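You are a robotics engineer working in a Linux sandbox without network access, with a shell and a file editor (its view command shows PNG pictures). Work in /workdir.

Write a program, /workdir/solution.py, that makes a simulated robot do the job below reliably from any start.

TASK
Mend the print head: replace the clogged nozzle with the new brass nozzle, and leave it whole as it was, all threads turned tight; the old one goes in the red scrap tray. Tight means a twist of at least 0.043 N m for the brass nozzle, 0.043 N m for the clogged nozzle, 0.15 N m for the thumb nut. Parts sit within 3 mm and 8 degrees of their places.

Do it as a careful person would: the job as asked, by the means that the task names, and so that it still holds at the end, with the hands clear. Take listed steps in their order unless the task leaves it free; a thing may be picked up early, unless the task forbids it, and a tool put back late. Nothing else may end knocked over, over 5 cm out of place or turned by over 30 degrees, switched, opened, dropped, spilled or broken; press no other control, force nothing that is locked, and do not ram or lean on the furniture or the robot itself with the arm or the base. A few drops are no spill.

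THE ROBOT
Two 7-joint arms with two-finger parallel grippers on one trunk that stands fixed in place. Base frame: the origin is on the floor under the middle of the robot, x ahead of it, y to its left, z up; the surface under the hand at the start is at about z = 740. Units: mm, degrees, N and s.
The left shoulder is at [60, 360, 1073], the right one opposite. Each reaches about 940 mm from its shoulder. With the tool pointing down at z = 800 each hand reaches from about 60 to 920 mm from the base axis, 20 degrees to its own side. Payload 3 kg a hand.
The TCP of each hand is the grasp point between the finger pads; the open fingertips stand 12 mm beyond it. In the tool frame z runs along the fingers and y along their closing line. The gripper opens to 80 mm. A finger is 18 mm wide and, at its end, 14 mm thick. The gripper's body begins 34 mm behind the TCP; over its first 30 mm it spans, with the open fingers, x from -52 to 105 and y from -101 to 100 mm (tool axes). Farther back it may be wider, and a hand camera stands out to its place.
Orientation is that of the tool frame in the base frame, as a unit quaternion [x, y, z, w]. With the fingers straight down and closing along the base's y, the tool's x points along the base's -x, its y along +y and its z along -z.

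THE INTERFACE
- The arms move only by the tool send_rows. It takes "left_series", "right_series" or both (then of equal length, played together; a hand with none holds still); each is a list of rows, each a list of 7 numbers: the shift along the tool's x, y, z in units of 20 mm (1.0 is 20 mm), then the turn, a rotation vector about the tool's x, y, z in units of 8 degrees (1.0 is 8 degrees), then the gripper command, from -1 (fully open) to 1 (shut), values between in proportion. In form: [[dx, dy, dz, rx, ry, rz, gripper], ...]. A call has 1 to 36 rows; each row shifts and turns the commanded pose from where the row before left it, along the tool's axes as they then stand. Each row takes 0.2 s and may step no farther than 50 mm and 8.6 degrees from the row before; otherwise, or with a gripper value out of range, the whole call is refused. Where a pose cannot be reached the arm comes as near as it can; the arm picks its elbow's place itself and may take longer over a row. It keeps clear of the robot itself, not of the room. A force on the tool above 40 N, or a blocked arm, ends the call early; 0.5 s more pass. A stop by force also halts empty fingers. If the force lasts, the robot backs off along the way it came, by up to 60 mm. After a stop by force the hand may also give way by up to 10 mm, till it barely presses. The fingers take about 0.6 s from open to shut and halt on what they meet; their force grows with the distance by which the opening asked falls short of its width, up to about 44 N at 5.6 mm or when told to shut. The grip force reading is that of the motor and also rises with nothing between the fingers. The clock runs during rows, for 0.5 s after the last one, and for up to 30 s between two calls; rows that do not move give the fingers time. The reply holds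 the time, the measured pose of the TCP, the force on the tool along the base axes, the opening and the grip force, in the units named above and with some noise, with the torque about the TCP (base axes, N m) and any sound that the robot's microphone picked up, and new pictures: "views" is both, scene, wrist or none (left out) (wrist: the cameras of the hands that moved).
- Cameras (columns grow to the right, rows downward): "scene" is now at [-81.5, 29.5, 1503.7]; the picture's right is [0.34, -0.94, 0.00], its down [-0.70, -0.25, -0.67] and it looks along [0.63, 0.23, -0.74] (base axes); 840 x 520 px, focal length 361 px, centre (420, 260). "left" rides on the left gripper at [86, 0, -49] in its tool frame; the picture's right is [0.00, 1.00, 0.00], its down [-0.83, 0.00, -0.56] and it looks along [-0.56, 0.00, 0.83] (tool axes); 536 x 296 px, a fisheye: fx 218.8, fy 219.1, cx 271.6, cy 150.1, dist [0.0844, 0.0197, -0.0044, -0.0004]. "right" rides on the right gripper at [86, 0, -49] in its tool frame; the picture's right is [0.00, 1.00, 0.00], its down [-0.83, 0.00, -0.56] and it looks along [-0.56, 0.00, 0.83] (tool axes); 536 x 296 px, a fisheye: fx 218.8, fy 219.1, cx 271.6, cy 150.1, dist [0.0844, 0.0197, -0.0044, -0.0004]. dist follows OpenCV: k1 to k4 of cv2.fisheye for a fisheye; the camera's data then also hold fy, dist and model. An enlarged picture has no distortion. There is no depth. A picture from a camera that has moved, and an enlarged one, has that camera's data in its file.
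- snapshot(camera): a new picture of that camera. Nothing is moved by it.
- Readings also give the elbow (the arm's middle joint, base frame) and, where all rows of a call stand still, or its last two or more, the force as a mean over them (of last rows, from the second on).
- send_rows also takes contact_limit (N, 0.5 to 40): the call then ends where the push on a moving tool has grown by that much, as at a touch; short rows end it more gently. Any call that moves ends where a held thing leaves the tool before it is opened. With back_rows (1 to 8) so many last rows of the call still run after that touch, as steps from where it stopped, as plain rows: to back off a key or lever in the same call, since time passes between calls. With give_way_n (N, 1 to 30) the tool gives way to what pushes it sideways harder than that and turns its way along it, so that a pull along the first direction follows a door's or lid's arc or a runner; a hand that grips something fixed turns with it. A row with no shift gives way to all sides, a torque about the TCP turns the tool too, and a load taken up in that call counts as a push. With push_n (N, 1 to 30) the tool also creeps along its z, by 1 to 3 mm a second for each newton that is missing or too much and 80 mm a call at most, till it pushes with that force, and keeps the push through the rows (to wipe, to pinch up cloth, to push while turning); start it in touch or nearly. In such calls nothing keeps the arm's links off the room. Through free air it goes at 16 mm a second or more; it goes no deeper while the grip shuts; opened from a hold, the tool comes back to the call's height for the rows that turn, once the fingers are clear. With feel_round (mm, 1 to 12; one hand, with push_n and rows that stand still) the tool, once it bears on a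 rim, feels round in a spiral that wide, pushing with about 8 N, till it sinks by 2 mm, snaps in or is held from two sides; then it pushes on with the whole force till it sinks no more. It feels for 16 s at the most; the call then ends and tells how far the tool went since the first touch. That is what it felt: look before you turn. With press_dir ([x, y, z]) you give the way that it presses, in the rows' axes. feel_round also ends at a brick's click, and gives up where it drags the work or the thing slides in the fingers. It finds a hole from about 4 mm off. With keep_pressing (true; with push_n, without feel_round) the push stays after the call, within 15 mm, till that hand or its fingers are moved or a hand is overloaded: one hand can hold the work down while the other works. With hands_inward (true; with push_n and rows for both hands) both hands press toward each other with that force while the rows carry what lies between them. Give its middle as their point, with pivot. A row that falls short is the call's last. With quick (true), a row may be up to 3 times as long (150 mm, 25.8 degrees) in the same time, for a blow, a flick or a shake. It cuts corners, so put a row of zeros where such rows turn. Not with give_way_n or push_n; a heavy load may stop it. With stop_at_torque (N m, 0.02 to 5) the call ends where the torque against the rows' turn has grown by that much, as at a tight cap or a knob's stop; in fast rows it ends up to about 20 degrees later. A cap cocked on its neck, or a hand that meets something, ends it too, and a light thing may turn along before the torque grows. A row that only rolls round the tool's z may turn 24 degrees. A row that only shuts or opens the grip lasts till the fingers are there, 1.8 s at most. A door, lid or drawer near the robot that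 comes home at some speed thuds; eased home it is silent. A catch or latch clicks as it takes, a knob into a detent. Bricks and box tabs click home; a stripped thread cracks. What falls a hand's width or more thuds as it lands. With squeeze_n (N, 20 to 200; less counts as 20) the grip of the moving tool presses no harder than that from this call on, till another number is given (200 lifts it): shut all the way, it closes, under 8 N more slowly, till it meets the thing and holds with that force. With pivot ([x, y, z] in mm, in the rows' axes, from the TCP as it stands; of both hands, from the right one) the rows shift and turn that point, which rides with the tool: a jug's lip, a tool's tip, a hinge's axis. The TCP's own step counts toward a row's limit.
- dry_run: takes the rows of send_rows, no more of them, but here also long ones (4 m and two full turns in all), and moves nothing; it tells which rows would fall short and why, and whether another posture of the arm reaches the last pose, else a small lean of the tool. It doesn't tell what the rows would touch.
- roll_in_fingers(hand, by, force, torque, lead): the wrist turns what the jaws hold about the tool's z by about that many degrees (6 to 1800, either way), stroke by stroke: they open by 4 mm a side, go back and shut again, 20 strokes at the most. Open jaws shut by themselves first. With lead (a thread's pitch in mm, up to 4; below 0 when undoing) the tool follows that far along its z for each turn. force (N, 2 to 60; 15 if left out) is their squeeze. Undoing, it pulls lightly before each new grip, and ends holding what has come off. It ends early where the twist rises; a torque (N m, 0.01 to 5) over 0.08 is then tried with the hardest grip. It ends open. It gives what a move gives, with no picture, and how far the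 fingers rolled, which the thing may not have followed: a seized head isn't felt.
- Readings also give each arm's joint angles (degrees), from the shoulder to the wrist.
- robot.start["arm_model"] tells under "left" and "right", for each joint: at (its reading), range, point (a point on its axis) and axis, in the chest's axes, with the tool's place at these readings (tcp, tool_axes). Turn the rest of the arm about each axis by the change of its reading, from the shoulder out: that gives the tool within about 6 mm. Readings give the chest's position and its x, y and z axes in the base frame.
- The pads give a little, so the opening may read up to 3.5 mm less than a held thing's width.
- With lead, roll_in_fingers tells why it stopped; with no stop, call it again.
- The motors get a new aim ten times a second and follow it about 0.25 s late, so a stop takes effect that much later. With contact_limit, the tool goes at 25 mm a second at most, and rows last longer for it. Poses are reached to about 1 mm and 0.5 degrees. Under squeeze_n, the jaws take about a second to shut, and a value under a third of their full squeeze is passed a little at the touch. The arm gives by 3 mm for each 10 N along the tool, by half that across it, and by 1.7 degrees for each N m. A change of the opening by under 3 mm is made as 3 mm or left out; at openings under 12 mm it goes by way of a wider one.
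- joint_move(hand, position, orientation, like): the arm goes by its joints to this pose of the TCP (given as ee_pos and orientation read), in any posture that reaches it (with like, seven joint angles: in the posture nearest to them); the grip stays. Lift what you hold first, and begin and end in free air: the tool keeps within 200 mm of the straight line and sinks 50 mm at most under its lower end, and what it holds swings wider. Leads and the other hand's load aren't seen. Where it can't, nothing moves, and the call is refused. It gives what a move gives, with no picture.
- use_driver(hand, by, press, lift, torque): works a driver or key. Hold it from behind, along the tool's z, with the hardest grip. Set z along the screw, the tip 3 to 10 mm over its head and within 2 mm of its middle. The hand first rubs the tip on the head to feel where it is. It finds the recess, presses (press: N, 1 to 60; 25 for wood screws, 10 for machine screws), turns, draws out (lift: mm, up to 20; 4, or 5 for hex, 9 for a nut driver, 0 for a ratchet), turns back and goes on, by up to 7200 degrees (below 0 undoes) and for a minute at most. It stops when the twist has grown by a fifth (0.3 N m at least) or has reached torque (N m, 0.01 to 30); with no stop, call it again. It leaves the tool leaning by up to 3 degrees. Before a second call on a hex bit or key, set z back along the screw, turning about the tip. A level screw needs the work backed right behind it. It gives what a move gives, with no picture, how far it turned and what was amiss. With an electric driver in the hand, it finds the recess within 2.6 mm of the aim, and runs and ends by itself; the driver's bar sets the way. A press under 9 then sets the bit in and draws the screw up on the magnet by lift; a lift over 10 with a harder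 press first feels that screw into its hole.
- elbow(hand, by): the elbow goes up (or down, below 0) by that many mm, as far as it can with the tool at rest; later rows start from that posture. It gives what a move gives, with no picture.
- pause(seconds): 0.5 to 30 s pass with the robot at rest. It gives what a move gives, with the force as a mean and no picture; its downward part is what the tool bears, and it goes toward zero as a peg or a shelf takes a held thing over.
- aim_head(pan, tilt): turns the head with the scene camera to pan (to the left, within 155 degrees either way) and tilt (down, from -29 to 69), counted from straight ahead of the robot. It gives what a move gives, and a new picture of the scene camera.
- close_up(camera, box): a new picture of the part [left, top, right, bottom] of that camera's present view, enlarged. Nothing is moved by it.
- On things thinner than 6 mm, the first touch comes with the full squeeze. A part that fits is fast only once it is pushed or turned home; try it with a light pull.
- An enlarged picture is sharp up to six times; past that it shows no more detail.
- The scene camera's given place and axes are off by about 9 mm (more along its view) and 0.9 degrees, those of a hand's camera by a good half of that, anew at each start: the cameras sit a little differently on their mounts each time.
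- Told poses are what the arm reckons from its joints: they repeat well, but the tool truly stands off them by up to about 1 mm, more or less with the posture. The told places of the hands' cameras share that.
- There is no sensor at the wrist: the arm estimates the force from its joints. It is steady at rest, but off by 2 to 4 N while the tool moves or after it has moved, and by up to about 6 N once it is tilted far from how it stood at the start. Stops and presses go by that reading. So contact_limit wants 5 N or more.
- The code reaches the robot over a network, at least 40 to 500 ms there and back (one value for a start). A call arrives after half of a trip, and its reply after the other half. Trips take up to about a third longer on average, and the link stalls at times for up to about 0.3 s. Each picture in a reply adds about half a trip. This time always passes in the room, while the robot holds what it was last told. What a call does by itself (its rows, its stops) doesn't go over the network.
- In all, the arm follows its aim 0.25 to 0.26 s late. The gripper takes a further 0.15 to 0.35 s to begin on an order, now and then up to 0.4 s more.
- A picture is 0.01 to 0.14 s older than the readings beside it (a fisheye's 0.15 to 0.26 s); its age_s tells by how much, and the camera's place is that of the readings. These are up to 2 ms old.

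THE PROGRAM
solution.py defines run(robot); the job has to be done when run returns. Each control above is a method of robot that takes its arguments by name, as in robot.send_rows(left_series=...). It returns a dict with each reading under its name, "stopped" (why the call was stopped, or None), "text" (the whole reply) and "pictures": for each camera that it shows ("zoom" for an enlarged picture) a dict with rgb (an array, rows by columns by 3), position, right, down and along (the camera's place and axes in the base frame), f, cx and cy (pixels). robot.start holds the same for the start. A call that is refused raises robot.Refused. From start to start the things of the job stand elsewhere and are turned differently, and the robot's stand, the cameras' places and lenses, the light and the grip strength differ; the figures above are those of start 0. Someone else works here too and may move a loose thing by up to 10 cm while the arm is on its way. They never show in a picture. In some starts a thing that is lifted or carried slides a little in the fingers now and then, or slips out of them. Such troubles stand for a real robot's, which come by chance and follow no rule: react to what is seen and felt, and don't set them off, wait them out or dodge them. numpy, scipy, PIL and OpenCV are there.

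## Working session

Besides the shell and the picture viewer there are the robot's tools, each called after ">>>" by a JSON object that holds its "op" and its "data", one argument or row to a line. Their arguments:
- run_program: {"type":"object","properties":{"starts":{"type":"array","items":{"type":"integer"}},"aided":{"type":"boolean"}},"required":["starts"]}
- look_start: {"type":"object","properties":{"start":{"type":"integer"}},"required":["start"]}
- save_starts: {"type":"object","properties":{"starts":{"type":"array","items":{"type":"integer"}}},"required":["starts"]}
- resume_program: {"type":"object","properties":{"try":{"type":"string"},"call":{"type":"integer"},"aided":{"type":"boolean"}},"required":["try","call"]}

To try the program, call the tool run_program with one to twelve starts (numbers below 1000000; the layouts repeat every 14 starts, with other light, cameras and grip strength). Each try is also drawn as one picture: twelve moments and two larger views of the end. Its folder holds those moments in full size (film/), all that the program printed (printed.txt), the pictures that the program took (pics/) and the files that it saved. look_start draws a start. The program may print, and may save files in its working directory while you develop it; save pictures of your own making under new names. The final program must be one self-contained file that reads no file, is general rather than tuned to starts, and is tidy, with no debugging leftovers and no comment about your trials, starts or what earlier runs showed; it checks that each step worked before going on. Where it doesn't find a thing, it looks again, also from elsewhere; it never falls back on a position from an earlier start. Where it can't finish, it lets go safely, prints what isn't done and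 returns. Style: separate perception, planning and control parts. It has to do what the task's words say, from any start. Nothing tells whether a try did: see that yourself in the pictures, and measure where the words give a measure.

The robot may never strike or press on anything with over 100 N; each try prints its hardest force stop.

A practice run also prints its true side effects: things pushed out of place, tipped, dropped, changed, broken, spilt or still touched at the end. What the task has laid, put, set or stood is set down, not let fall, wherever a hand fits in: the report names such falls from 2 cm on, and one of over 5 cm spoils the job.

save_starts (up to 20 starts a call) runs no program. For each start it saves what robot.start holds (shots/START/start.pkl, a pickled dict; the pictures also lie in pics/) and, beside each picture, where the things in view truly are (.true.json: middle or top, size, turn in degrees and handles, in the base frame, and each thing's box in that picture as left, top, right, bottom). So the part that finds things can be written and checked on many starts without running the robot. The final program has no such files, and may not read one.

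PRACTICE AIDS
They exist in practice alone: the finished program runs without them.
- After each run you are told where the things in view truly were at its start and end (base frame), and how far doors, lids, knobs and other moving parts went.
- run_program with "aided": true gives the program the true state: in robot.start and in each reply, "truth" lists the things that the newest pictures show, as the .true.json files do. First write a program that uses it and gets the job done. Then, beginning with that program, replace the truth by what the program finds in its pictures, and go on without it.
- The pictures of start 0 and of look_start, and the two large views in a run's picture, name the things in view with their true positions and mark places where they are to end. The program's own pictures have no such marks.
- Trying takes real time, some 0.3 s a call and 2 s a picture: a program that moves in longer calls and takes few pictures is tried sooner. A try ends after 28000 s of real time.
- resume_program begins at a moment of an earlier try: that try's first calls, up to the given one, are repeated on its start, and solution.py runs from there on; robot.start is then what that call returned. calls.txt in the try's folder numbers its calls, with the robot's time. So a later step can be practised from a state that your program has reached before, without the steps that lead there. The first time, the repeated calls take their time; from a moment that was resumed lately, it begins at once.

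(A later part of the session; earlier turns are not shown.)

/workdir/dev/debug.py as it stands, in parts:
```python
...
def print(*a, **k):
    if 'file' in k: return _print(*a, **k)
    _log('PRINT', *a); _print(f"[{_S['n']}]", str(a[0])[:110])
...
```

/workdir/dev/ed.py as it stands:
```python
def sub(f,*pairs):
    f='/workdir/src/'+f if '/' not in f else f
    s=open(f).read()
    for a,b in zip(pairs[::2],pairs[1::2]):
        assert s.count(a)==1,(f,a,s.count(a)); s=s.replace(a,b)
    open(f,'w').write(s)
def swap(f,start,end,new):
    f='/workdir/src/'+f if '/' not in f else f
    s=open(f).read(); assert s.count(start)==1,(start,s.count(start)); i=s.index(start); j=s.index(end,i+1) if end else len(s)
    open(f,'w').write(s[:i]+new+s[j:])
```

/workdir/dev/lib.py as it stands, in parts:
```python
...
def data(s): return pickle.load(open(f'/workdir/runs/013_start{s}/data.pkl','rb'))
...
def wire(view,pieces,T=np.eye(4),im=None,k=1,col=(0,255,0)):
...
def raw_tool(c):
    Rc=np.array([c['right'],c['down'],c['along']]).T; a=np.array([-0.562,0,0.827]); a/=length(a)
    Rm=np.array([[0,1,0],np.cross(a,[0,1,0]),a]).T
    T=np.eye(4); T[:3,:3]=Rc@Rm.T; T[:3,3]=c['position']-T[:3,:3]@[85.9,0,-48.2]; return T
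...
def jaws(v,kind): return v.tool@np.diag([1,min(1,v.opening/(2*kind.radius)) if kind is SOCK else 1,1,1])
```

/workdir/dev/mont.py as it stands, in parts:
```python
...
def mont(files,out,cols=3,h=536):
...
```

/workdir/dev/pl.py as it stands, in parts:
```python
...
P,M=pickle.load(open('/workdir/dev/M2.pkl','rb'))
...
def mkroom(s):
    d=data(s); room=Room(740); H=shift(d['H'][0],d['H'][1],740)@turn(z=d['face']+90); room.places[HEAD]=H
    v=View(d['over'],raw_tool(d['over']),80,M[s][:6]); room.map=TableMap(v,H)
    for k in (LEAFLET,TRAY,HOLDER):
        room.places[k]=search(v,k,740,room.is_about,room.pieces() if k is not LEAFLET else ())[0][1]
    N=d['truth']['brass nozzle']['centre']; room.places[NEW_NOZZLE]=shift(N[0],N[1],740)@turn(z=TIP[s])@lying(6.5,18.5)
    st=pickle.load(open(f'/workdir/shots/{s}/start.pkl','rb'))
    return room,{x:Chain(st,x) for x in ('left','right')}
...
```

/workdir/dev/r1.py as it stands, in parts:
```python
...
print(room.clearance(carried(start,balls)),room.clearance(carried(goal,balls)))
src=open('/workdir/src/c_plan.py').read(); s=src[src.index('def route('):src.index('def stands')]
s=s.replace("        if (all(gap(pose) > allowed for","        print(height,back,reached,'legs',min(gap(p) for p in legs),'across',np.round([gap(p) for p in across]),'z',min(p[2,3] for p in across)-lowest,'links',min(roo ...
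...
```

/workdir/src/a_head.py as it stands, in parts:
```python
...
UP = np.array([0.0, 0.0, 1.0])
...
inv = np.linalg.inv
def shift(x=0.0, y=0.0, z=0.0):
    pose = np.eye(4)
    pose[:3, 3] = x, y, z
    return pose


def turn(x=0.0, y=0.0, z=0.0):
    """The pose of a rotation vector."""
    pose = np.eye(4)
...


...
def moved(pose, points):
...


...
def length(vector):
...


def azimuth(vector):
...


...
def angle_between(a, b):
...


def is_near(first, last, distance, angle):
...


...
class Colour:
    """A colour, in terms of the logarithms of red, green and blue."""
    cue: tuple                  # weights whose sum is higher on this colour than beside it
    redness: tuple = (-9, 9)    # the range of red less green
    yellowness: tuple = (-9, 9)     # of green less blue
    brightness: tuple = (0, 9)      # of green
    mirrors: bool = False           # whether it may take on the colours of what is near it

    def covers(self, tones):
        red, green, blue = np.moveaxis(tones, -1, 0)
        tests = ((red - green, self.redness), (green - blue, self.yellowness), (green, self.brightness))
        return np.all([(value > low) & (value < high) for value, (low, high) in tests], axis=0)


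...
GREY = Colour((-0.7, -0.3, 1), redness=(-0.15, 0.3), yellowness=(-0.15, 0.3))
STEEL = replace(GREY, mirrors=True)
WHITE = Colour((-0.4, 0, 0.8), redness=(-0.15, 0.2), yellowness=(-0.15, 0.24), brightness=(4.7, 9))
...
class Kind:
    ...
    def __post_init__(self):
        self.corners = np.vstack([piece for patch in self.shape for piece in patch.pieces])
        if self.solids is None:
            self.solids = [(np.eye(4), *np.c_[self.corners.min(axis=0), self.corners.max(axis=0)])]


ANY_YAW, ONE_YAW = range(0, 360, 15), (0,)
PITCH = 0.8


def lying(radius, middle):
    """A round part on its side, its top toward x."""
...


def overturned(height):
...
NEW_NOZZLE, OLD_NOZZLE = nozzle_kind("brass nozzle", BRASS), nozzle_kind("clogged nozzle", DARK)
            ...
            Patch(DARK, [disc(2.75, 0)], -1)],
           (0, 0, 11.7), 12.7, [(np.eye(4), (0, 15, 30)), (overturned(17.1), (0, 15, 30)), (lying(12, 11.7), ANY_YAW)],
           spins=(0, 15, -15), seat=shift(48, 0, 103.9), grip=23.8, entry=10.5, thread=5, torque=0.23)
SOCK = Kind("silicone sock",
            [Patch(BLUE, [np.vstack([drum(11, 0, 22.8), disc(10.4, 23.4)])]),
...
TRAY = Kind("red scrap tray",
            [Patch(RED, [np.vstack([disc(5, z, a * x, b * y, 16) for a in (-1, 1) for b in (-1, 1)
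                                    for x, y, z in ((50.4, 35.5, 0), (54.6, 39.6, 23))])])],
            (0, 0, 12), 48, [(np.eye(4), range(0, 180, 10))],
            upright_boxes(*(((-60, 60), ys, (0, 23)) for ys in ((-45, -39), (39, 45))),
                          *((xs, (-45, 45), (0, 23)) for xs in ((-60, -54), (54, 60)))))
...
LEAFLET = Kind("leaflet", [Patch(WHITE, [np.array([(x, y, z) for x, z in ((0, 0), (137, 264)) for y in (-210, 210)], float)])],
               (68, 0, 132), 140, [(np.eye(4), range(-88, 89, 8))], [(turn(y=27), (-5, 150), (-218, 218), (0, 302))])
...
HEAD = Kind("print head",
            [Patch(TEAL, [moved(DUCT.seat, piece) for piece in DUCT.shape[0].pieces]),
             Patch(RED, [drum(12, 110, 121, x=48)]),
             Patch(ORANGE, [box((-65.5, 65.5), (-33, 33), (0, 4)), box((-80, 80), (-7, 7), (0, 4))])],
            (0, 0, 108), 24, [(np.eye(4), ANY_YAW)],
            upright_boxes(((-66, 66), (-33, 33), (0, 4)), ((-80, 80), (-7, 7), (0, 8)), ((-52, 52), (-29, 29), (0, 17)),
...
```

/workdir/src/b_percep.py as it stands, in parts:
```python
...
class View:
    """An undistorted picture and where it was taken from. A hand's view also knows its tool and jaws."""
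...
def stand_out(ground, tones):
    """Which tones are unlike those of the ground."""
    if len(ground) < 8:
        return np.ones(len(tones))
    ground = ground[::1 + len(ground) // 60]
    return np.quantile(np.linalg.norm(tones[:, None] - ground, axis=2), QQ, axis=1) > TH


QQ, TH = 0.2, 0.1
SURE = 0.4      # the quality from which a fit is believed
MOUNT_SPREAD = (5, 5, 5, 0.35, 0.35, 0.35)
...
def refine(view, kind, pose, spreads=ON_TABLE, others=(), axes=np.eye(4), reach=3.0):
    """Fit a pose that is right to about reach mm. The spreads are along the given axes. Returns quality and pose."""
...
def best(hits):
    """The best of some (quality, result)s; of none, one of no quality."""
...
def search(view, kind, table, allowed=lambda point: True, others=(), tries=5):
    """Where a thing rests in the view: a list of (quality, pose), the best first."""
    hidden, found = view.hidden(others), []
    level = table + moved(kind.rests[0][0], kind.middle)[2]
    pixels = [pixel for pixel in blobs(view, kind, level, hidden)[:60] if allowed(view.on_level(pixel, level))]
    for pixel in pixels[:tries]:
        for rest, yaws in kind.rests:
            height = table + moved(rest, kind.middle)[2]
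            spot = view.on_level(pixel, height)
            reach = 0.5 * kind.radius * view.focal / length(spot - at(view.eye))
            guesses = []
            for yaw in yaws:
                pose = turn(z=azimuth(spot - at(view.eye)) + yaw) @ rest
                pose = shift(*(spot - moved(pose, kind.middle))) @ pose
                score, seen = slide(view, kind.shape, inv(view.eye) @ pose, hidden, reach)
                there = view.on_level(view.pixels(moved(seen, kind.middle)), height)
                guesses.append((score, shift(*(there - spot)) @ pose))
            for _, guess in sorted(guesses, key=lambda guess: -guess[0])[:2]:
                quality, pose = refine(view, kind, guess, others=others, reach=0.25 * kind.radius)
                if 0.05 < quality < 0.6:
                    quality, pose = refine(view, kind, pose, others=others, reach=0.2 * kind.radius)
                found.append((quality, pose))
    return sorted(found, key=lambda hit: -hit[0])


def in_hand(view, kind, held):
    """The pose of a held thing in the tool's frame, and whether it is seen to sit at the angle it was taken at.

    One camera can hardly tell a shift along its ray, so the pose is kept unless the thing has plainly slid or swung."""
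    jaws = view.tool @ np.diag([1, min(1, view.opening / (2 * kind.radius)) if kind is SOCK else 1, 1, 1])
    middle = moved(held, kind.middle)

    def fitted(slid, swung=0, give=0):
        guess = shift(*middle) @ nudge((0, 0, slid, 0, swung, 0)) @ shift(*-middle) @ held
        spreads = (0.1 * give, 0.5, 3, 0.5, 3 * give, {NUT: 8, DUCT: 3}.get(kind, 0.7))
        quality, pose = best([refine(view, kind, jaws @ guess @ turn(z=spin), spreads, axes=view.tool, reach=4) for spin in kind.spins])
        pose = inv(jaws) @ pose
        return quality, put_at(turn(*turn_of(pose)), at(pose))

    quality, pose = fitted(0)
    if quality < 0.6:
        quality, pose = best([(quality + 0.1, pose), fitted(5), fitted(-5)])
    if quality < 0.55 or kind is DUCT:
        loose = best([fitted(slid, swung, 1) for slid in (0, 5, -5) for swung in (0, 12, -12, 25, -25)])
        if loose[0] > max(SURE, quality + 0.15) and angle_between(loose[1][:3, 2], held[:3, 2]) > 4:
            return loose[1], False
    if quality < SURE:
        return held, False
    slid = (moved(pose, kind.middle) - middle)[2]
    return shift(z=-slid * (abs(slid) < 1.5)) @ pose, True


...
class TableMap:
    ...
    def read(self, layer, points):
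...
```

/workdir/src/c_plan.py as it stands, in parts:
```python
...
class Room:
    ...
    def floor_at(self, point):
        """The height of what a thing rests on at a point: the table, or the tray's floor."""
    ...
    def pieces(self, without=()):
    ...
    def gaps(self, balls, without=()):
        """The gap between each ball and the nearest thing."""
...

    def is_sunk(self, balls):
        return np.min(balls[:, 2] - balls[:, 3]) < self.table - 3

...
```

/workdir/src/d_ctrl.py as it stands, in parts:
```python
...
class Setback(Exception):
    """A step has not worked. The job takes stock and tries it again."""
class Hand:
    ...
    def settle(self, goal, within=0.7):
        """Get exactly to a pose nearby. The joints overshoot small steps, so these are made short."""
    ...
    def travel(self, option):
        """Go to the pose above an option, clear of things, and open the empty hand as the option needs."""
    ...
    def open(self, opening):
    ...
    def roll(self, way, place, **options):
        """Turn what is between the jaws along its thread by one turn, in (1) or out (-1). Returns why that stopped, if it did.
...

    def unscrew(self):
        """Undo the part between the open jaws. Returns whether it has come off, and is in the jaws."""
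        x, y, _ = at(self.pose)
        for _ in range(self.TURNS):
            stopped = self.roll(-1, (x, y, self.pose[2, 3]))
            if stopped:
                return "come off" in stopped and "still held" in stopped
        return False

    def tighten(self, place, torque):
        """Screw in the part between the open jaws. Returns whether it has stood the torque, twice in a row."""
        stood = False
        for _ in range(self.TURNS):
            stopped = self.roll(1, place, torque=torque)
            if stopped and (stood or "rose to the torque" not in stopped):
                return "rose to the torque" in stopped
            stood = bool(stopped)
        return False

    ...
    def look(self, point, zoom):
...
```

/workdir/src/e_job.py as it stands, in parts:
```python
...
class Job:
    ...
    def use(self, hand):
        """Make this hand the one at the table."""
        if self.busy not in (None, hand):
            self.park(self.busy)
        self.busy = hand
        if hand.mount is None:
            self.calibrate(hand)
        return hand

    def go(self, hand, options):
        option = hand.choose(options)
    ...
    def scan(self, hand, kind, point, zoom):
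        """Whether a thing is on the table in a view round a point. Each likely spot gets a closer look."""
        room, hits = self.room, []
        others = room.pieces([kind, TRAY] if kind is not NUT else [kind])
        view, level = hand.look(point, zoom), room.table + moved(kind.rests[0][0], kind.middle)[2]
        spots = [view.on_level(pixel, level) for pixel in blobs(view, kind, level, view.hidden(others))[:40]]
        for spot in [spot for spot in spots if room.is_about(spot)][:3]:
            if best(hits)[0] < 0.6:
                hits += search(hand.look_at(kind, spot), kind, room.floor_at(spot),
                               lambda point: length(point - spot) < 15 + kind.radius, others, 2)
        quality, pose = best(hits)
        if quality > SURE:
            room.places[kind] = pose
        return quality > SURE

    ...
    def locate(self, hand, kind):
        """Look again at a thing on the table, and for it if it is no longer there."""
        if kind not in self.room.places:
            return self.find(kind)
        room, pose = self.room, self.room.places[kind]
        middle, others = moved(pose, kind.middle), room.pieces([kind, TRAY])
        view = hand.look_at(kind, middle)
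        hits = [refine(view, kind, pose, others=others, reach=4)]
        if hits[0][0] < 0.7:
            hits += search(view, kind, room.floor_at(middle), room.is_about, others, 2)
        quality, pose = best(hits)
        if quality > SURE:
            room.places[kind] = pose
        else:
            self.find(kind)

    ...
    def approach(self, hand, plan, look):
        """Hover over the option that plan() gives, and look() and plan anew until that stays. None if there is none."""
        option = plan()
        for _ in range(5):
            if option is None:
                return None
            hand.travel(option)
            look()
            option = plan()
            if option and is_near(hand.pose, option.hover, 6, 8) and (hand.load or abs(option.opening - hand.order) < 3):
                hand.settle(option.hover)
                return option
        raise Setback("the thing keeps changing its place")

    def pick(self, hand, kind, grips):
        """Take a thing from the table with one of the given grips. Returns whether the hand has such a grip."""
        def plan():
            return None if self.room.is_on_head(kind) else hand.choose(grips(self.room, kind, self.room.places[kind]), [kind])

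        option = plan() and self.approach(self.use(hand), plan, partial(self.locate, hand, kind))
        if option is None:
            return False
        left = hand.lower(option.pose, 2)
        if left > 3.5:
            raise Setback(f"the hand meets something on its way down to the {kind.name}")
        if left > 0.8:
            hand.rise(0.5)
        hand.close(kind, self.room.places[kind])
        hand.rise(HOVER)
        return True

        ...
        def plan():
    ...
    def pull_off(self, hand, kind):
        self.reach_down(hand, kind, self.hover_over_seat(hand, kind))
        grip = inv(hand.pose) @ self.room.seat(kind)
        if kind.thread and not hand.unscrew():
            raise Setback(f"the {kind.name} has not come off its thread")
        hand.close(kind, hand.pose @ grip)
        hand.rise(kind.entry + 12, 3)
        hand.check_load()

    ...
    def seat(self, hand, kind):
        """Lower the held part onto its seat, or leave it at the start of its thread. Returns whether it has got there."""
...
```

```bash
cd /workdir && cat dev/v11.py && cat dev/v8.py && cat dev/lib.py && cat dev/pl.py && cat dev/debug.py && cat dev/tr.sh && cat dev/pt3.py
```

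```text
exec(open('/workdir/dev/reg.py').read())
S=nozzle_set(); print(len(S))
items=[]
for r,v,c in S:
    k=KINDS[r['kind']]; z=r['arg'][0]; hits=search(v,k,z,lambda p:length(p-c)<25,tries=1)
    if not hits: continue
    p=hits[0][1]; m=moved(p,k.middle); f=shift(*m)@turn(z=180)@shift(*-m)@p
    e=[length((moved(x,(0,0,18.5))-c)[:2]) for x in (p,f)]
    if min(e)>5: print('miss',r['run'],r['n'],e,hits[0][0]); continue
    items.append((r,v,k,*( (p,f) if e[0]<e[1] else (f,p))))
STEEL.cue=(-.9,-.3,1.5)
for name in itertools.product((0.1,0.25,0.5),(0.06,0.1,0.15,0.2)):
    QQ,TH=name
    q=np.array([(refine(v,k,a,reach=1.6)[0],refine(v,k,b,reach=1.6)[0]) for r,v,k,a,b in items]); d=q[:,0]-q[:,1]
    print(name,'true',np.percentile(q[:,0],(0,10,50)),'flip',np.percentile(q[:,1],(50,90,100)),'margin',np.sort(d)[:6],[(items[i][0]['run'][9:],items[i][0]['n']) for i in np.argsort(d)[:3]])
exec(open('/workdir/dev/lib.py').read())
import time
runs=[f'016_start{s}' for s in (14,15,16,17,19,20,21,24,25,26)]
_ref=refine; Q=[]
def refine(*a,**k):
    r=_ref(*a,**k); Q.append(r[0]); return r
res={}
for run in runs:
    prev=None
    for r in recs(run,'in_hand'):
        if r['n']>400: break
        v=view_of(r); k=KINDS[r['kind']]; Q.clear(); h,f=in_hand(v,k,r['arg'][0])
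        t=r.get('truth'); tilt=angle_between((v.tool@r['arg'][0])[:3,2],UP)
        bad=t and abs(tilt-t['tilt'])>5
        res.setdefault(k.name,[]).append(f"{Q[0]:.2f}"+('' if f else f'!{run[9:]}/{r["n"]}')+('*' if bad else '')+(f'(s{(moved(h,k.middle)-moved(r["arg"][0],k.middle))[2]:.1f})' if abs((moved(h,k.middle)-moved(r["arg"][0],k.middle))[2])>1 else ''))
for k,v in res.items(): print(k,' '.join(v))
print('sock search')
for r in recs('016_start17','search','sock')[:14]:
    v=view_of(r); hits=search(v,SOCK,740.5,tries=2)
    print(r['n'],[(round(float(q),2),(p[:3,2]*10).round().astype(int).tolist()) for q,p in hits[:3]])
import pickle,sys,glob,json,os
sys.path.insert(0,'/workdir/dev')
from mont import mont
for _f in sorted(glob.glob('/workdir/src/[a-c]*.py')): exec(compile(open(_f).read(),_f,'exec'))
np.set_printoptions(precision=2,suppress=True,linewidth=180)
def mkpose(p,q):
    T=np.eye(4); T[:3,:3]=Rotation.from_quat(q).as_matrix(); T[:3,3]=p; return T
def draw(sights,values,img=None,k=1):
    out={}
    for s in sights:
        im=out.setdefault(id(s.view),cv2.resize(((s.view.rgb[...,::-1]/255.)**0.7*255).astype('uint8'),None,fx=k,fy=k,interpolation=cv2.INTER_CUBIC))
        p,n,c,_=outline(s.view,s.shape,s.seen(values),s.hidden)
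        if len(p)==0: continue
        px=s.view.pixels(moved(s.seen(values),p)); o,st=edge_offsets(s.view,px,n,c,3)
        for q,oo,ss in zip(px,o,st):
            cv2.circle(im,tuple(np.round(((q+.5)*k-.5)*8).astype(int)),6,(0,255,0) if abs(oo)<1.6 and ss>0.07 else (255,0,255),-1,cv2.LINE_AA,3)
    return list(out.values())
STARTS=[0,1,2,3,4,5,7,8,9,10,11,12]
def data(s): return pickle.load(open(f'/workdir/runs/013_start{s}/data.pkl','rb'))
def outline_x(view,shapes,seen,hidden):
    """outline of shapes[0], with the same points on each of the other shapes"""
    src=open('/workdir/src/b_percep.py').read()
    global _ox
    if '_ox' not in globals():
        s=src[src.index('def outline('):src.index('def edge_offsets')]
        s=s.replace('def outline(view, shape,','def _ox(view, shape, K,').replace('np.zeros((0, 8))','np.zeros((0,3*K+5))').replace('moved(seen, piece)','moved(seen,piece[:,:3])').replace('moved(seen, points)','moved(seen,points[:,:3])').replace('[3, 5]','[3*K,3*K+2]')
        exec(s,globals())
    merged=[Patch(ps[0].colour,[np.hstack(pc) for pc in zip(*[p.pieces for p in ps])],ps[0].facing) for ps in zip(*shapes)]
    p,n,c=_ox(view,merged,len(shapes),seen,hidden)
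    return p.reshape(len(p),len(shapes),3).transpose(1,0,2),n,c
def bundle(P,keys,groups,reach=4,sig=1.0):
    """groups: list of dict(m=values, sp=spreads, sights=fn(P,m)->list of Sight). One Gauss-Newton step on shape and poses."""
    K=len(keys); A=np.eye(K)/sig**2; b=np.zeros(K); keep=[]; tot=[]
    Ps=[P]+[{**P,k:P[k]+0.02} for k in keys]
    for g in groups:
        m=g['m']; sp=np.array(g['sp'],float); fr=np.flatnonzero(sp)
        SS=g['sights'](P,m); shp=[g['shapes'](p) for p in Ps]; Js=[];Jm=[];r=[];w=[]
        for i,s in enumerate(SS):
            p,n,c=outline_x(s.view,[x[i] for x in shp],s.seen(m),s.hidden)
            if p.shape[1]<5: continue
            f=lambda pts,mm: np.sum(s.view.pixels(moved(s.seen(mm),pts))*n,1)
            o,st=edge_offsets(s.view,s.view.pixels(moved(s.seen(m),p[0])),n,c,reach); b0=f(p[0],m)
            Js.append(np.array([f(x,m)-b0 for x in p[1:]]).T/0.02); Jm.append(np.array([f(p[0],m+0.02*np.eye(len(m))[k])-b0 for k in fr]).T/0.02)
            r.append(-o); w.append(np.clip((st-.04)/.12,0,1)/(1+(o/(reach/3))**2)**2/4)
        Js,Jm,r,w=map(np.concatenate,(Js,Jm,r,w)); tot.append(np.abs(r))
        Amm=Jm.T@(w[:,None]*Jm)+np.diag(sp[fr]**-2); Asm=Js.T@(w[:,None]*Jm); bm=Jm.T@(w*r)+m[fr]/sp[fr]**2
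        A+=Js.T@(w[:,None]*Js)-Asm@np.linalg.solve(Amm,Asm.T); b+=Js.T@(w*r)-Asm@np.linalg.solve(Amm,bm); keep.append((Amm,Asm,bm,fr))
    ds=-np.linalg.solve(A,b)
    for g,(Amm,Asm,bm,fr) in zip(groups,keep): g['m'][fr]-=np.linalg.solve(Amm,bm+Asm.T@ds)
    return {**P,**{k:P[k]+d for k,d in zip(keys,ds)}},np.median(np.concatenate(tot))
def fmt(P): return ' '.join(f'{k}={v:.2f}' for k,v in P.items())
def wire(view,pieces,T=np.eye(4),im=None,k=1,col=(0,255,0)):
    if im is None: im=cv2.resize(((view.rgb[...,::-1]/255.)**0.6*255).astype('uint8'),None,fx=k,fy=k,interpolation=cv2.INTER_CUBIC)
    for pc in pieces:
        px=np.round(((view.project(moved(T,pc))+.5)*k-.5)*8).astype(np.int32)
        if len(pc)==8:
            for i in range(8):
                for b in (1,2,4):
                    if not i&b: cv2.line(im,tuple(px[i]),tuple(px[i|b]),col,1,cv2.LINE_AA,3)
        else: cv2.polylines(im,[cv2.convexHull(px)],True,col,1,cv2.LINE_AA,3)
    return im
def raw_tool(c):
    Rc=np.array([c['right'],c['down'],c['along']]).T; a=np.array([-0.562,0,0.827]); a/=length(a)
    Rm=np.array([[0,1,0],np.cross(a,[0,1,0]),a]).T
    T=np.eye(4); T[:3,:3]=Rc@Rm.T; T[:3,3]=c['position']-T[:3,:3]@[85.9,0,-48.2]; return T
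def truth0(s):
    out={}
    for f in glob.glob(f'/workdir/shots/{s}/pics/*.true.json'):
        for t in json.load(open(f))['things']:
            if 'centre' in t or t['name'] not in out: out[t['name']]=t
    return out
KINDS={k.name:k for k in (NEW_NOZZLE,OLD_NOZZLE,NUT,SOCK,DUCT,TRAY,HOLDER,LEAFLET,HEAD)}
def pic(run,n):
    cl=[int(l.split()[0]) for l in open(f'/workdir/runs/{run}/calls.txt') if l.split()[-1]=='close_up']
    fs=sorted(glob.glob(f'/workdir/runs/{run}/pics/*_zoom.png'),key=lambda f:int(os.path.basename(f).split('_')[0]))
    f=fs[cl.index(n-1)]; p=json.load(open(f[:-4]+'.json')); p={k:np.array(v) if isinstance(v,list) else v for k,v in p.items()}
    p['rgb']=cv2.imread(f)[...,::-1].copy(); return p
def recs(run,f=None,kind=None):
    out=[r for r in pickle.load(open(f'/workdir/runs/{run}/rec.pkl','rb')) if (f is None or r['f']==f) and (kind is None or kind in (r['kind'] or ''))]
    for r in out: r['run']=run
    return out
def view_of(r): return View(pic(r['run'],r['n']),r['tool'],r['opening'],r['mount'])
def overlay(v,kind,pose,text='',others=()):
    im=draw([Sight(v,kind.shape,lambda _: inv(v.eye)@pose,v.hidden(others))],None)[0]
    cv2.putText(im,text,(3,22),0,0.7,(255,255,0),2); return im
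def jaws(v,kind): return v.tool@np.diag([1,min(1,v.opening/(2*kind.radius)) if kind is SOCK else 1,1,1])
exec(open('/workdir/dev/lib.py').read())
import time
P,M=pickle.load(open('/workdir/dev/M2.pkl','rb'))
TIP={0:38,1:78,2:-160,3:95,4:40,5:97,7:-84,8:-131,9:47,10:135,11:105,12:88}
def mkroom(s):
    d=data(s); room=Room(740); H=shift(d['H'][0],d['H'][1],740)@turn(z=d['face']+90); room.places[HEAD]=H
    v=View(d['over'],raw_tool(d['over']),80,M[s][:6]); room.map=TableMap(v,H)
    for k in (LEAFLET,TRAY,HOLDER):
        room.places[k]=search(v,k,740,room.is_about,room.pieces() if k is not LEAFLET else ())[0][1]
    N=d['truth']['brass nozzle']['centre']; room.places[NEW_NOZZLE]=shift(N[0],N[1],740)@turn(z=TIP[s])@lying(6.5,18.5)
    st=pickle.load(open(f'/workdir/shots/{s}/start.pkl','rb'))
    return room,{x:Chain(st,x) for x in ('left','right')}
def desc(o):
    if o is None: return 'NONE'
    z=o.pose[:3,2]; x=o.pose[:3,0]; y=o.pose[:3,1]; side=azimuth(y)+90
    return f"c{o.cost:.1f} {at(o.pose).round(0).astype(int).tolist()} side {(side+180)%360-180:.0f} lean {np.degrees(np.arctan2(z@heading(side),-z[2])):.0f} w{o.opening:.0f} q{o.joints.round(0).astype(int).tolist()}".replace(', ',',')
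def why(room,balls,without=()):
    out=[]
    i=np.argmin(balls[:,2]-balls[:,3]); out.append(('table',round(float(balls[i,2]-balls[i,3]-740),1),i))
    for kind,pose in room.places.items():
        if kind in without: continue
        for k,(frame,*spans) in enumerate(kind.solids):
            spans=np.array(spans,float); o=np.abs(moved(inv(pose@frame),balls[:,:3])-spans.mean(1))-np.ptp(spans,axis=1)/2
            g=np.linalg.norm(np.maximum(o,0),axis=1)-balls[:,3]; i=g.argmin()
            if g[i]<0: out.append((kind.name,k,round(float(g[i]),1),i))
    return out
def undump(run,n,tag='setback'):
    d=pickle.load(open(f'/workdir/runs/{run}/dump_{n}_{tag}.pkl','rb')); room=Room(d['table']); room.places={KINDS[a]:b for a,b in d['places'].items()}
    if d['map']: room.map=TableMap.__new__(TableMap); vars(room.map).update(d['map'])
    st=pickle.load(open(f'/workdir/runs/{run}/start.pkl','rb'))
    return room,{x:Chain(st,x) for x in ('left','right')},d


# ---------------- development wrapper (not part of the final program) ----------------
import pickle, time, traceback, functools
np.set_printoptions(precision=1, suppress=True, linewidth=200)
_LOG = open('trace.txt', 'w'); _S = dict(n=0, t=0.0, depth=0, truth={}); _REC = []
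def _log(*a):
    print(f"{_S['n']:4d} {_S['t']:6.1f} " + ' ' * _S['depth'] + ' '.join(str(x) for x in a), file=_LOG, flush=True)
def _fmt(v):
    if isinstance(v, Kind): return v.name.split()[0] if 'noz' in v.name else v.name.split()[-1]
    if isinstance(v, Hand): return v.side
    if isinstance(v, View): return f'pic{getattr(v, "n", 0)}'
    if isinstance(v, Option): return f'<c{v.cost:.1f} {_tool(v.pose)} w{v.opening:.0f} q{None if v.joints is None else v.joints.round().astype(int).tolist()}>'.replace(', ', ',')
    if isinstance(v, np.ndarray) and v.shape == (4, 4): return f'{at(v)}z{(v[:3, 2] * 100).round().astype(int)}y{azimuth(v[:3, 0]):.0f}'
    if isinstance(v, np.ndarray): return str(v) if v.size < 10 else '[..]'
    if isinstance(v, (float, np.floating)): return f'{v:.2f}'
    if isinstance(v, (list, tuple)): return '(' + ' '.join(_fmt(x) for x in v[:4]) + ')' if not (len(v) and isinstance(v[0], np.ndarray) and v[0].ndim == 2 and v[0].shape[1] == 3) else '..'
    if callable(v): return getattr(v, '__name__', '.')
    return str(v)
def _tool(T):
    side = azimuth(T[:3, 1]) + 90
    return f"{at(T)} s{(side + 180) % 360 - 180:.0f} l{np.degrees(np.arctan2(T[:3, 2] @ heading(side), -T[2, 2])):.0f}"
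class _Robot:
    def __init__(s, r): s.r = r; s.start = r.start; s.Refused = r.Refused
    def __getattr__(s, name):
        def call(**k):
            try: r = getattr(s.r, name)(**k)
            except s.r.Refused as e:
                _log('REFUSED', name, e); raise
            _S['n'] += 1; _S['t'] = r.get('time', _S['t'])
            for t in r.get('truth', ()):
                if 'centre' in t: _S['truth'][t['name']] = (t, _S['n'])
            side = k.get('hand') or ('left' if 'left_series' in k else 'right' if 'right_series' in k else None)
            if side:
                rows = k.get(side + '_series', ()); T = shift(*r[side + '_ee_pos']); T[:3, :3] = Rotation.from_quat(r[side + '_orientation']).as_matrix()
                known = ('left', 'right', 'chest', 'head', 'time', 'stops so far', 'text', 'pictures', 'truth')
                extra = {a: b for a, b in r.items() if not a.startswith(known) and b is not None}
                _log('.', name[:4], side[0], len(rows), {a: (b if not isinstance(b, list) else '..') for a, b in k.items() if 'series' not in a and a != 'hand'} or '', _tool(T), 'w', r[side + '_gripper_width'], 'F', np.array(r[side + '_contact_force']),
                     np.round(r[side + '_joint angles']).astype(int) if len(rows) > 12 or not rows else '', (str(extra.get('stopped', '')).split('):')[-1][:60] + ' ' + str({a: b for a, b in extra.items() if not a.startswith('stopped')})[:120]) if extra else '')
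            return r
        return call
def _wrap(owner, name, pre=False, rec=False):
    f = owner[name] if isinstance(owner, dict) else getattr(owner, name)
    @functools.wraps(f)
    def g(*a, **k):
        args = ' '.join(_fmt(x) for x in a if not isinstance(x, (Job, Room)) and not (isinstance(x, list) and x and isinstance(x[0], Option)))
        if pre: _log('>', name, args)
        _S['depth'] += 1; t0 = time.process_time()
        try: r = f(*a, **k)
        except Exception as e:
            _S['depth'] -= 1; _log('!', name, repr(e)[:200]); raise
        _S['depth'] -= 1
        if not pre or r is not None: _log('=', name, '' if pre else args, '->', _fmt(r), f'{time.process_time() - t0:.1f}s' if time.process_time() - t0 > 1 and not pre else '')
        if rec and isinstance(a[0], View):
            _REC.append(dict(f=name, n=a[0].n, tool=a[0].tool, opening=a[0].opening, mount=a[0].m, kind=getattr(a[1], 'name', None) if len(a) > 1 else None,
                             arg=[x for x in a[2:] if isinstance(x, (np.ndarray, float))], res=r if name != 'search' else r[:3]))
            t = _S['truth'].get(_REC[-1]['kind'])
            if t and t[1] == _S['n']:
                _REC[-1]['truth'] = t[0]
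                pose = a[0].tool @ r[0] if name == 'in_hand' else r[0][1] if name == 'search' and r else None
                _log('   truth', t[0]['centre'], 'yaw', t[0]['yaw'], 'tilt', t[0]['tilt'], '' if pose is None else f'mine {moved(pose, (a[1].corners.min(0) + a[1].corners.max(0)) / 2)} tilt {angle_between(pose[:3, 2], UP):.1f}', f"intool {moved(inv(a[0].tool), t[0]['centre'])}" if name == 'in_hand' else '')
        return r
    owner.__setitem__(name, g) if isinstance(owner, dict) else setattr(owner, name, g)
_vinit = View.__init__
def _vi(s, picture, tool=None, opening=None, mount=np.zeros(6)):
    _vinit(s, picture, tool, opening, mount); s.n = _S['n'] + 1; s.m = mount
View.__init__ = _vi
for _n in [n for n in vars(Job) if not n.startswith('_') and n not in ('steps', 'run', 'insist', 'use', 'go', 'find_leaflet', 'set_head', 'approach', 'look_at_seat') and callable(getattr(Job, n))]: _wrap(Job, _n, pre=True)
for _n in ('swing_over',): _wrap(Hand, _n, pre=True)
for _n in ('choose', 'lower'): _wrap(Hand, _n)
for _n in ('search', 'in_hand', 'on_seat', 'calibrate_on_pads'): _wrap(globals(), _n, rec=True)
for _n in ('calibrate_on_head', 'effort'): _wrap(globals(), _n)
def _dump(tag, **k):
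    room = _S['job'].room
    pickle.dump(dict(k, table=room.table, places={a.name: b for a, b in room.places.items()}, map=room.map and vars(room.map),
                     hands={h.side: dict(pose=h.pose, joints=h.joints, opening=h.opening, load=getattr(h.load, 'name', None), held=h.held, mount=h.mount) for h in _S['job'].hands}), open(f"dump_{_S['n']}_{tag}.pkl", 'wb'))
_ji = Job.__init__
def _jinit(s, robot): _ji(s, robot); _S['job'] = s; pickle.dump({a: b for a, b in robot.start.items() if a != 'pictures'}, open('start.pkl', 'wb'))
Job.__init__ = _jinit
_route = route
def route(room, chain, *a):
    r = _route(room, chain, *a)
    if r is None: _log('ROUTE NONE'); _dump('route', args=a, side='left' if chain.shoulder[1] > 0 else 'right')
    return r
_si = Setback.__init__
def _sinit(s, *a): _si(s, *a); _dump('setback')
Setback.__init__ = _sinit
_loc = Job.locate
def _locate(s, hand, kind):
    r = _loc(s, hand, kind); _log('   located', _fmt(s.room.places.get(kind)), 'truth', *([_S['truth'][kind.name][0][k] for k in ('centre', 'yaw', 'tilt')] if kind.name in _S['truth'] else ())); return r
Job.locate = _locate
_print = print
def print(*a, **k):
    if 'file' in k: return _print(*a, **k)
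    _log('PRINT', *a); _print(f"[{_S['n']}]", str(a[0])[:110])
_run = run
def run(robot):
    try:
        _run(_Robot(robot))
    except Exception:
        _log(traceback.format_exc()); _print(traceback.format_exc()[-500:])
    finally:
        pickle.dump(_REC, open('rec.pkl', 'wb')); _print('calls', _S['n'], 'time', _S['t'], 'cpu', round(time.process_time()))
#!/bin/bash
# tr.sh run from to [a]: compact trace
f=/workdir/runs/$1/trace.txt
if [ "$4" = a ]; then g='^$'; else g=' \. send\|= choose\|> locate\|   truth'; fi
awk -v a=$2 -v b=$3 '$1>=a && $1<=b' $f | grep -v "$g" | sed -E "s/^ *([0-9]+) +[0-9.]+/\1/; s/\{'contact_limit': 6.0\}/CL/; s/the force on the tool changed by as much as was asked.*/TOUCH/; s/\[ +/[/g; s/([0-9.]) +([-0-9])/\1 \2/g; s/ +$//; s/ +\]/]/g; s/is_about \.\. 2//" | cut -c1-${W:-170}
exec(open('/workdir/dev/plan_test.py').read().split("if __name__")[0])
for s in STARTS:
    room,ch=mkroom(s); q0=np.array([3,-54,3,159,3,75,4.]); c=ch['left']; t=time.time(); out=[]
    for k in (NUT,DUCT,SOCK):
        held=inv(pointing((0,0,k.grip),0)); o=choose(room,c,q0,table_placings(room,k,held,c.shoulder))
        if o: room.places[k]=o.target
        out.append(f'{moved(inv(room.places[HEAD]),at(o.target))[:2].round()} c{o.cost:.1f}' if o else 'NONE')
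    t1=time.time(); N=room.places[NEW_NOZZLE]; g=choose(room,c,q0,mounting_grips(room,NEW_NOZZLE,N),[NEW_NOZZLE])
    if g: out.append('direct')
    else:
        for side in ch:
            a=choose(room,ch[side],q0,any_grips(room,NEW_NOZZLE,N),[NEW_NOZZLE])
            if a: break
        out.append(side+' '+desc(a))
        if a:
            del room.places[NEW_NOZZLE]
            o=choose(room,ch[side],a.joints,table_placings(room,NEW_NOZZLE,inv(a.pose)@N,c.shoulder),suits=lambda o: choose(room,c,q0,mounting_grips(room,NEW_NOZZLE,o.target)) is not None)
            out.append('\n     -> '+desc(o)+(f' tip {azimuth(o.target[:3,2]):.0f} then '+desc(choose(room,c,q0,mounting_grips(room,NEW_NOZZLE,o.target))) if o else ''))
    print(s,*out,f'{t1-t:.1f}s {time.time()-t1:.1f}s')
```

```bash
cd /workdir && cat > /tmp/e1.py <<'EOF'
exec(open('/workdir/dev/ed.py').read())
sub('a_head.py','STEEL = replace(GREY, mirrors=True)','STEEL = Colour((-0.9, -0.3, 1.5), mirrors=True)',
 'mirrors: bool = False           # whether it may take on the colours of what is near it','mirrors: bool = False           # whether it has no colour of its own but that of what is near it',
 '''           (0, 0, 11.7), 12.7, [(np.eye(4), (0, 15, 30)), (overturned(17.1), (0, 15, 30)), (lying(12, 11.7), ANY_YAW)],
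''','''           (0, 0, 11.7), 12.7,
           [(np.eye(4), (0, 15, 30)), (overturned(17.1), (0, 15, 30)), (lying(12, 11.7) @ turn(z=22.5), ANY_YAW)],
''')
sub('b_percep.py','''axis=2), QQ, axis=1) > TH


QQ, TH = 0.2, 0.1
''','''axis=2), 0.1, axis=1) > 0.2


''','''            for _, guess in sorted(guesses, key=lambda guess: -guess[0])[:2]:
''','''            guesses = [guess for _, guess in sorted(guesses, key=lambda guess: -guess[0])]
            reversed_ones = [guess for guess in guesses[2:] if not is_near(guess, guesses[0], np.inf, 130)]
            for guess in guesses[:2] + reversed_ones[:1]:
''','for swung in (0, 12, -12, 25, -25)])','for swung in (0, 12, -12, 25, -25, 180)])')
swap('d_ctrl.py','    def unscrew(self):','    def tighten','''    def unscrew(self, place):
        """Undo the part between the open jaws. Returns whether it has come off, and is in the jaws."""
        for _ in range(self.TURNS):
            stopped = self.roll(-1, place)
            if stopped:
                return "come off" in stopped and "still held" in stopped
        return False

''')
sub('e_job.py','''        grip = inv(hand.pose) @ self.room.seat(kind)
        if kind.thread and not hand.unscrew():
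''','''        grip = inv(hand.pose) @ self.room.seat(kind) @ shift(z=0.7 * kind.thread)
        if kind.thread and not hand.unscrew(moved(self.room.seat(kind), (0, 0, kind.grip))):
''','''        hits = [refine(view, kind, pose, others=others, reach=4)]
        if hits[0][0] < 0.7:
            hits += search(view, kind, room.floor_at(middle), room.is_about, others, 2)
        quality, pose = best(hits)
''','''        hits = [refine(view, kind, pose, others=others, reach=4)] if kind.can_rest(pose) else []
        if best(hits)[0] < 0.7:
            hits += search(view, kind, room.floor_at(middle), room.is_about, others, 2)
        quality, pose = best(hit for hit in hits if room.has_room_for(kind, hit[1]))
''','''                               lambda point: length(point - spot) < 15 + kind.radius, others, 2)
        quality, pose = best(hits)
''','''                               lambda point: length(point - spot) < 15 + kind.radius, others, 2)
                hits = [hit for hit in hits if room.has_room_for(kind, hit[1])]
        quality, pose = best(hits)
''','''                return hand
        raise Setback(f"no hand can get''','''                return hand
        del self.room.places[kind]
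        raise Setback(f"no hand can get''')
swap('e_job.py','        option = plan()\n        for _ in range(5):','    def pick(','''        option = plan()
        for _ in range(4):
            if option is None:
                return None
            hand.travel(option)
            look()
            option = plan()
            if option and is_near(hand.pose, option.hover, 6, 8) and (hand.load or abs(option.opening - hand.order) < 3):
                hand.settle(option.hover)
                return option
        if option:
            hand.travel(option)
        return option

''')
sub('a_head.py','''self.corners.max(axis=0)])]

''','''self.corners.max(axis=0)])]

    def can_rest(self, pose):
        """Whether the thing can stay on the table at this pose's tilt."""
        return any(abs(angle_between(pose[:3, 2], UP) - angle_between(rest[:3, 2], UP)) < 6 for rest, _ in self.rests)

''')
sub('c_plan.py','''    def is_sunk(self, balls):''','''    def has_room_for(self, kind, pose):
        """Whether a thing can be at a pose without being inside another."""
        return self.gaps(np.r_[moved(pose, kind.middle), 0.6 * kind.radius][None], [kind, TRAY])[0] > 0

    def is_sunk(self, balls):''')
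EOF
python /tmp/e1.py && sed -i 's/^STEEL.cue.*//; s/^for name in itertools.product.*/for name in (0,):/; s/^    QQ,TH=name//' dev/v11.py && time python dev/v11.py && time python dev/v8.py
```

```text
67
0 true [0.1  0.5  0.68] flip [0.22 0.32 0.41] margin [0.03 0.18 0.2  0.22 0.22 0.25] [('21', 218), ('25', 47), ('15', 156)]
thumb nut 0.63(s1.7) 0.93 0.96 0.99 0.92(s4.1) 0.47 0.67 0.94 0.45 0.95 0.84 0.52 0.41 0.71 0.29!19/77 0.70 0.54 0.89 0.66 0.62 0.51 0.65 0.64 0.89 0.89 0.86 0.79 0.98 0.88 0.53 0.84
fan duct 0.77 0.96 0.93 0.73 0.62 0.94 0.91 0.59 0.85 0.84 0.94 0.80 0.75 0.74 0.43(s3.3) 0.85 0.82 0.74 0.94 0.83 0.14!20/258* 0.79 0.65 0.79 0.80 0.79 0.85 0.70 0.77 0.84 0.57 0.83
silicone sock 1.00 1.00 0.88 0.87 0.98 0.72 0.97 0.92 0.86 0.81 0.76 0.86 1.00 0.96 0.65 0.67 0.65* 0.41!17/307* 1.00 1.00 0.77 0.80 0.68 0.84 0.84 0.98 1.00 1.00 0.89 0.82 0.59 0.69 0.70 0.78 1.00 0.96 0.64 0.75 0.86 1.00
clogged nozzle 0.76(s2.3) 0.76 0.75(s2.6) 0.69(s2.7) 0.74 0.75 0.94 0.87 0.72 0.74 0.86 0.73 0.77 0.68 0.76 0.67(s1.8) 0.88 0.78 0.31 0.67(s1.6) 0.81(s1.6)
brass nozzle 0.45 0.70 0.58 0.75 0.67 0.82 0.36 0.90 0.63 0.24!17/174 0.73 0.62 0.44!17/198* 0.84 0.76 0.55 0.66 0.68 0.67 0.77 0.06!21/169 0.74 0.65 0.49* 0.57* 0.45* 0.28!24/185 0.60 0.61 0.61 0.31!24/241* 0.70 0.88 0.63 0.09!26/177 0.04!26/197 0.87*
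sock search
126 [(0.99, [-4, 9, 0]), (0.99, [-4, 9, 0]), (0.97, [-4, 9, 0])]
263 [(1.0, [-4, 9, 0]), (0.87, [4, -9, 0]), (0.87, [4, -9, 0])]
282 [(0.9, [0, 0, -10]), (0.76, [0, 0, 10]), (0.49, [9, 4, 0])]
289 [(0.92, [0, 0, -10]), (0.73, [0, 0, 10]), (0.36, [10, 1, 0])]
293 [(1.0, [0, 0, -10]), (0.65, [0, 0, 10]), (0.46, [4, 9, 0])]
316 [(1.0, [0, 0, -10]), (0.68, [0, 0, 10]), (0.44, [-9, 5, 0])]
321 [(0.91, [0, 0, -10]), (0.72, [0, 0, 10]), (0.34, [10, 0, 0])]
325 [(1.0, [0, 0, -10]), (0.65, [0, 0, 10]), (0.46, [5, 8, 0])]
330 [(0.9, [0, 0, -10]), (0.7, [0, 0, 10]), (0.42, [8, -5, 0])]
335 [(1.0, [0, 0, -10]), (0.65, [0, 0, 10]), (0.46, [4, 9, 0])]
339 [(0.91, [0, 0, -10]), (0.7, [0, 0, 10]), (0.35, [10, -2, 0])]
343 [(1.0, [0, 0, -10]), (0.65, [0, 0, 10]), (0.47, [5, 9, 0])]
346 [(0.92, [0, 0, -10]), (0.72, [0, 0, 10]), (0.35, [10, -2, 0])]
350 [(1.0, [0, 0, -10]), (0.65, [0, 0, 10]), (0.47, [4, 9, 0])]
real	0m9.942s
user	0m9.922s
sys	0m0.144s

real	0m19.716s
user	0m19.745s
sys	0m0.136s
```

```bash
cd /workdir && ls runs | tr '\n' ' ' | tail -c 900; ls shots/9/pics; python - <<'EOF'
exec(open('/workdir/dev/pl.py').read())
room,ch=mkroom(9); H=room.places[HEAD]
for k,p in room.places.items(): print(k.name, (inv(H)@p)[:3,3], azimuth((inv(H)@p)[:3,0]), azimuth((inv(H)@p)[:3,2]))
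print(moved(inv(H)@room.places[NEW_NOZZLE],[(0,0,0),(0,0,24.5),(0,0,37)]))
for c in ch.values(): print(moved(inv(H),c.shoulder),c.reach,c.wrist)
v=View(data(9)['over'],raw_tool(data(9)['over']),80,M[9][:6]); im=wire(v,room.pieces(),k=2); cv2.imwrite('pics/m.png',im)
EOF
```

```text
002_start6 003_start6 004_start6 005_start6 006_start6 007_start6 008_start9 009_start6 010_start6 011_start6 012_start6 013_start0 013_start1 013_start10 013_start11 013_start12 013_start2 013_start3 013_start4 013_start5 013_start7 013_start8 013_start9 014_start8 015_start0 015_start12 015_start4 015_start5 016_start14 016_start15 016_start16 016_start17 016_start19 016_start20 016_start21 016_start24 016_start25 016_start26 017_start16 017_start26 018_start16 019_start16 020_start16 021_start16 022_start16 023_start17 023_start18 023_start19 023_start21 023_start22 023_start24 023_start27 023_start28 000_left.json
000_left.png
000_left.true.json
000_right.json
000_right.png
000_right.true.json
000_scene.json
000_scene.png
000_scene.true.json
print head [0. 0. 0.] 0.0 0.0
leaflet [  17.93 -221.28    0.01] -93.44906685406303 134.42229272959213
red scrap tray [225.62  34.28  -0.  ] 5.920640145102873 -162.27013535984307
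holder [-166.61   -1.85   -0.  ] -0.6670173321271432 16.196551042443573
brass nozzle [-51.53 -37.38   6.5 ] -43.0 -43.0
[[-51.53 -37.38   6.5 ]
 [-33.61 -54.09   6.5 ]
 [-24.47 -62.62   6.5 ]]
[309.89 670.03 333.  ] 713.0823382999323 [  87.5     9.28 -207.  ]
[-410.11  670.17  333.  ] 713.0412760195154 [  84.95  -23.07 -206.95]
```

View /workdir/pics/m.png

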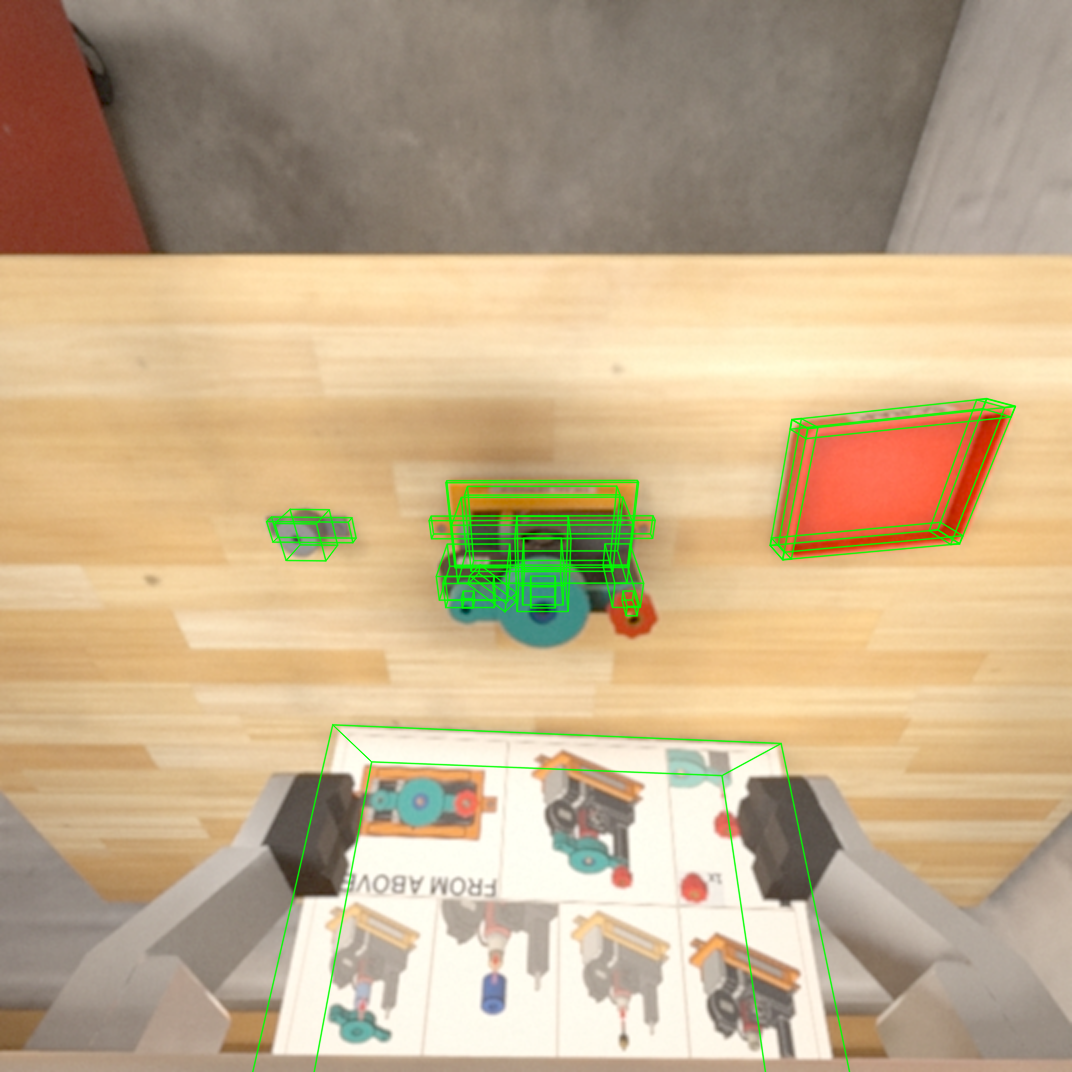

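```bash
cd /workdir && ls runs/008_start9/pics | head -30; ls runs/013_start9/pics; cat dev/mont.py | head -20; python - <<'EOF'
exec(open('/workdir/dev/pl.py').read())
d=data(9); print(d.keys()); print(d['truth']['brass nozzle'])
EOF
```

```text
000_left.json
000_left.png
000_right.json
000_right.png
000_scene.json
000_scene.png
007_left.json
007_left.png
008_zoom.json
008_zoom.png
009_zoom.json
009_zoom.png
012_zoom.json
012_zoom.png
014_zoom.json
014_zoom.png
019_right.json
019_right.png
020_zoom.json
020_zoom.png
021_zoom.json
021_zoom.png
024_zoom.json
024_zoom.png
000_left.json
000_left.png
000_right.json
000_right.png
000_scene.json
000_scene.png
006_scene.json
006_scene.png
007_scene.json
007_scene.png
008_zoom.json
008_zoom.png
009_zoom.json
009_zoom.png
011_left.json
011_left.png
012_left.json
012_left.png
014_zoom.json
014_zoom.png
015_zoom.json
015_zoom.png
016_zoom.json
016_zoom.png
018_zoom.json
018_zoom.png
022_zoom.json
022_zoom.png
025_zoom.json
025_zoom.png
027_zoom.json
027_zoom.png
030_zoom.json
030_zoom.png
033_zoom.json
033_zoom.png
034_zoom.json
034_zoom.png
036_zoom.json
036_zoom.png
037_zoom.json
037_zoom.png
040_zoom.json
040_zoom.png
import sys, cv2, numpy as np
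def mont(files,out,cols=3,h=536):
    ims=[]
    for f in files:
        im=cv2.imread(f) if isinstance(f,str) else f
        s=h/im.shape[0]; im=cv2.resize(im,None,fx=s,fy=s,interpolation=cv2.INTER_AREA if s<1 else cv2.INTER_CUBIC)
        if isinstance(f,str): cv2.putText(im,f[-28:],(3,14),0,0.45,(255,255,0),1)
        ims.append(im)
    rows=[np.hstack(ims[i:i+cols]) for i in range(0,len(ims),cols)]
    W=max(r.shape[1] for r in rows)
    cv2.imwrite(out,np.vstack([np.pad(r,((0,0),(0,W-r.shape[1]),(0,0))) for r in rows]))
if __name__=='__main__':
    mont(sys.argv[3:],'/workdir/pics/m.png',int(sys.argv[1]),int(sys.argv[2]))
dict_keys(['scene0', 'scene1', 'scene2', 'scene4', 'over_raw', 'over', 'over3', 'fing80', 'fing20', 'duct0', 'duct1', 'duct2', 'duct3', 'b0w', 'b0', 'b1w', 'b1', 'r0w', 'truth', 'H', 'face'])
{'name': 'brass nozzle', 'centre': [780.0, 12.0, 746.0], 'size': [13.0, 13.0, 37.0], 'yaw': -47.0, 'tilt': 90, 'foot_top_z': [737.0, 755.0]}
```

```bash
cd /workdir && python - <<'EOF'
exec(open('/workdir/dev/pl.py').read())
d=data(9); room,ch=mkroom(9); ims=[]
for k in ('b0w','b0','b1w','b1','duct2','duct3'):
    v=View(d[k],raw_tool(d[k]),80,M[9][:6]); ims.append(wire(v,[] if k in('b0','b1') else room.pieces([LEAFLET]),k=1))
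mont(ims,'pics/m.png',3,536)
EOF
```

```text
(no output)
```

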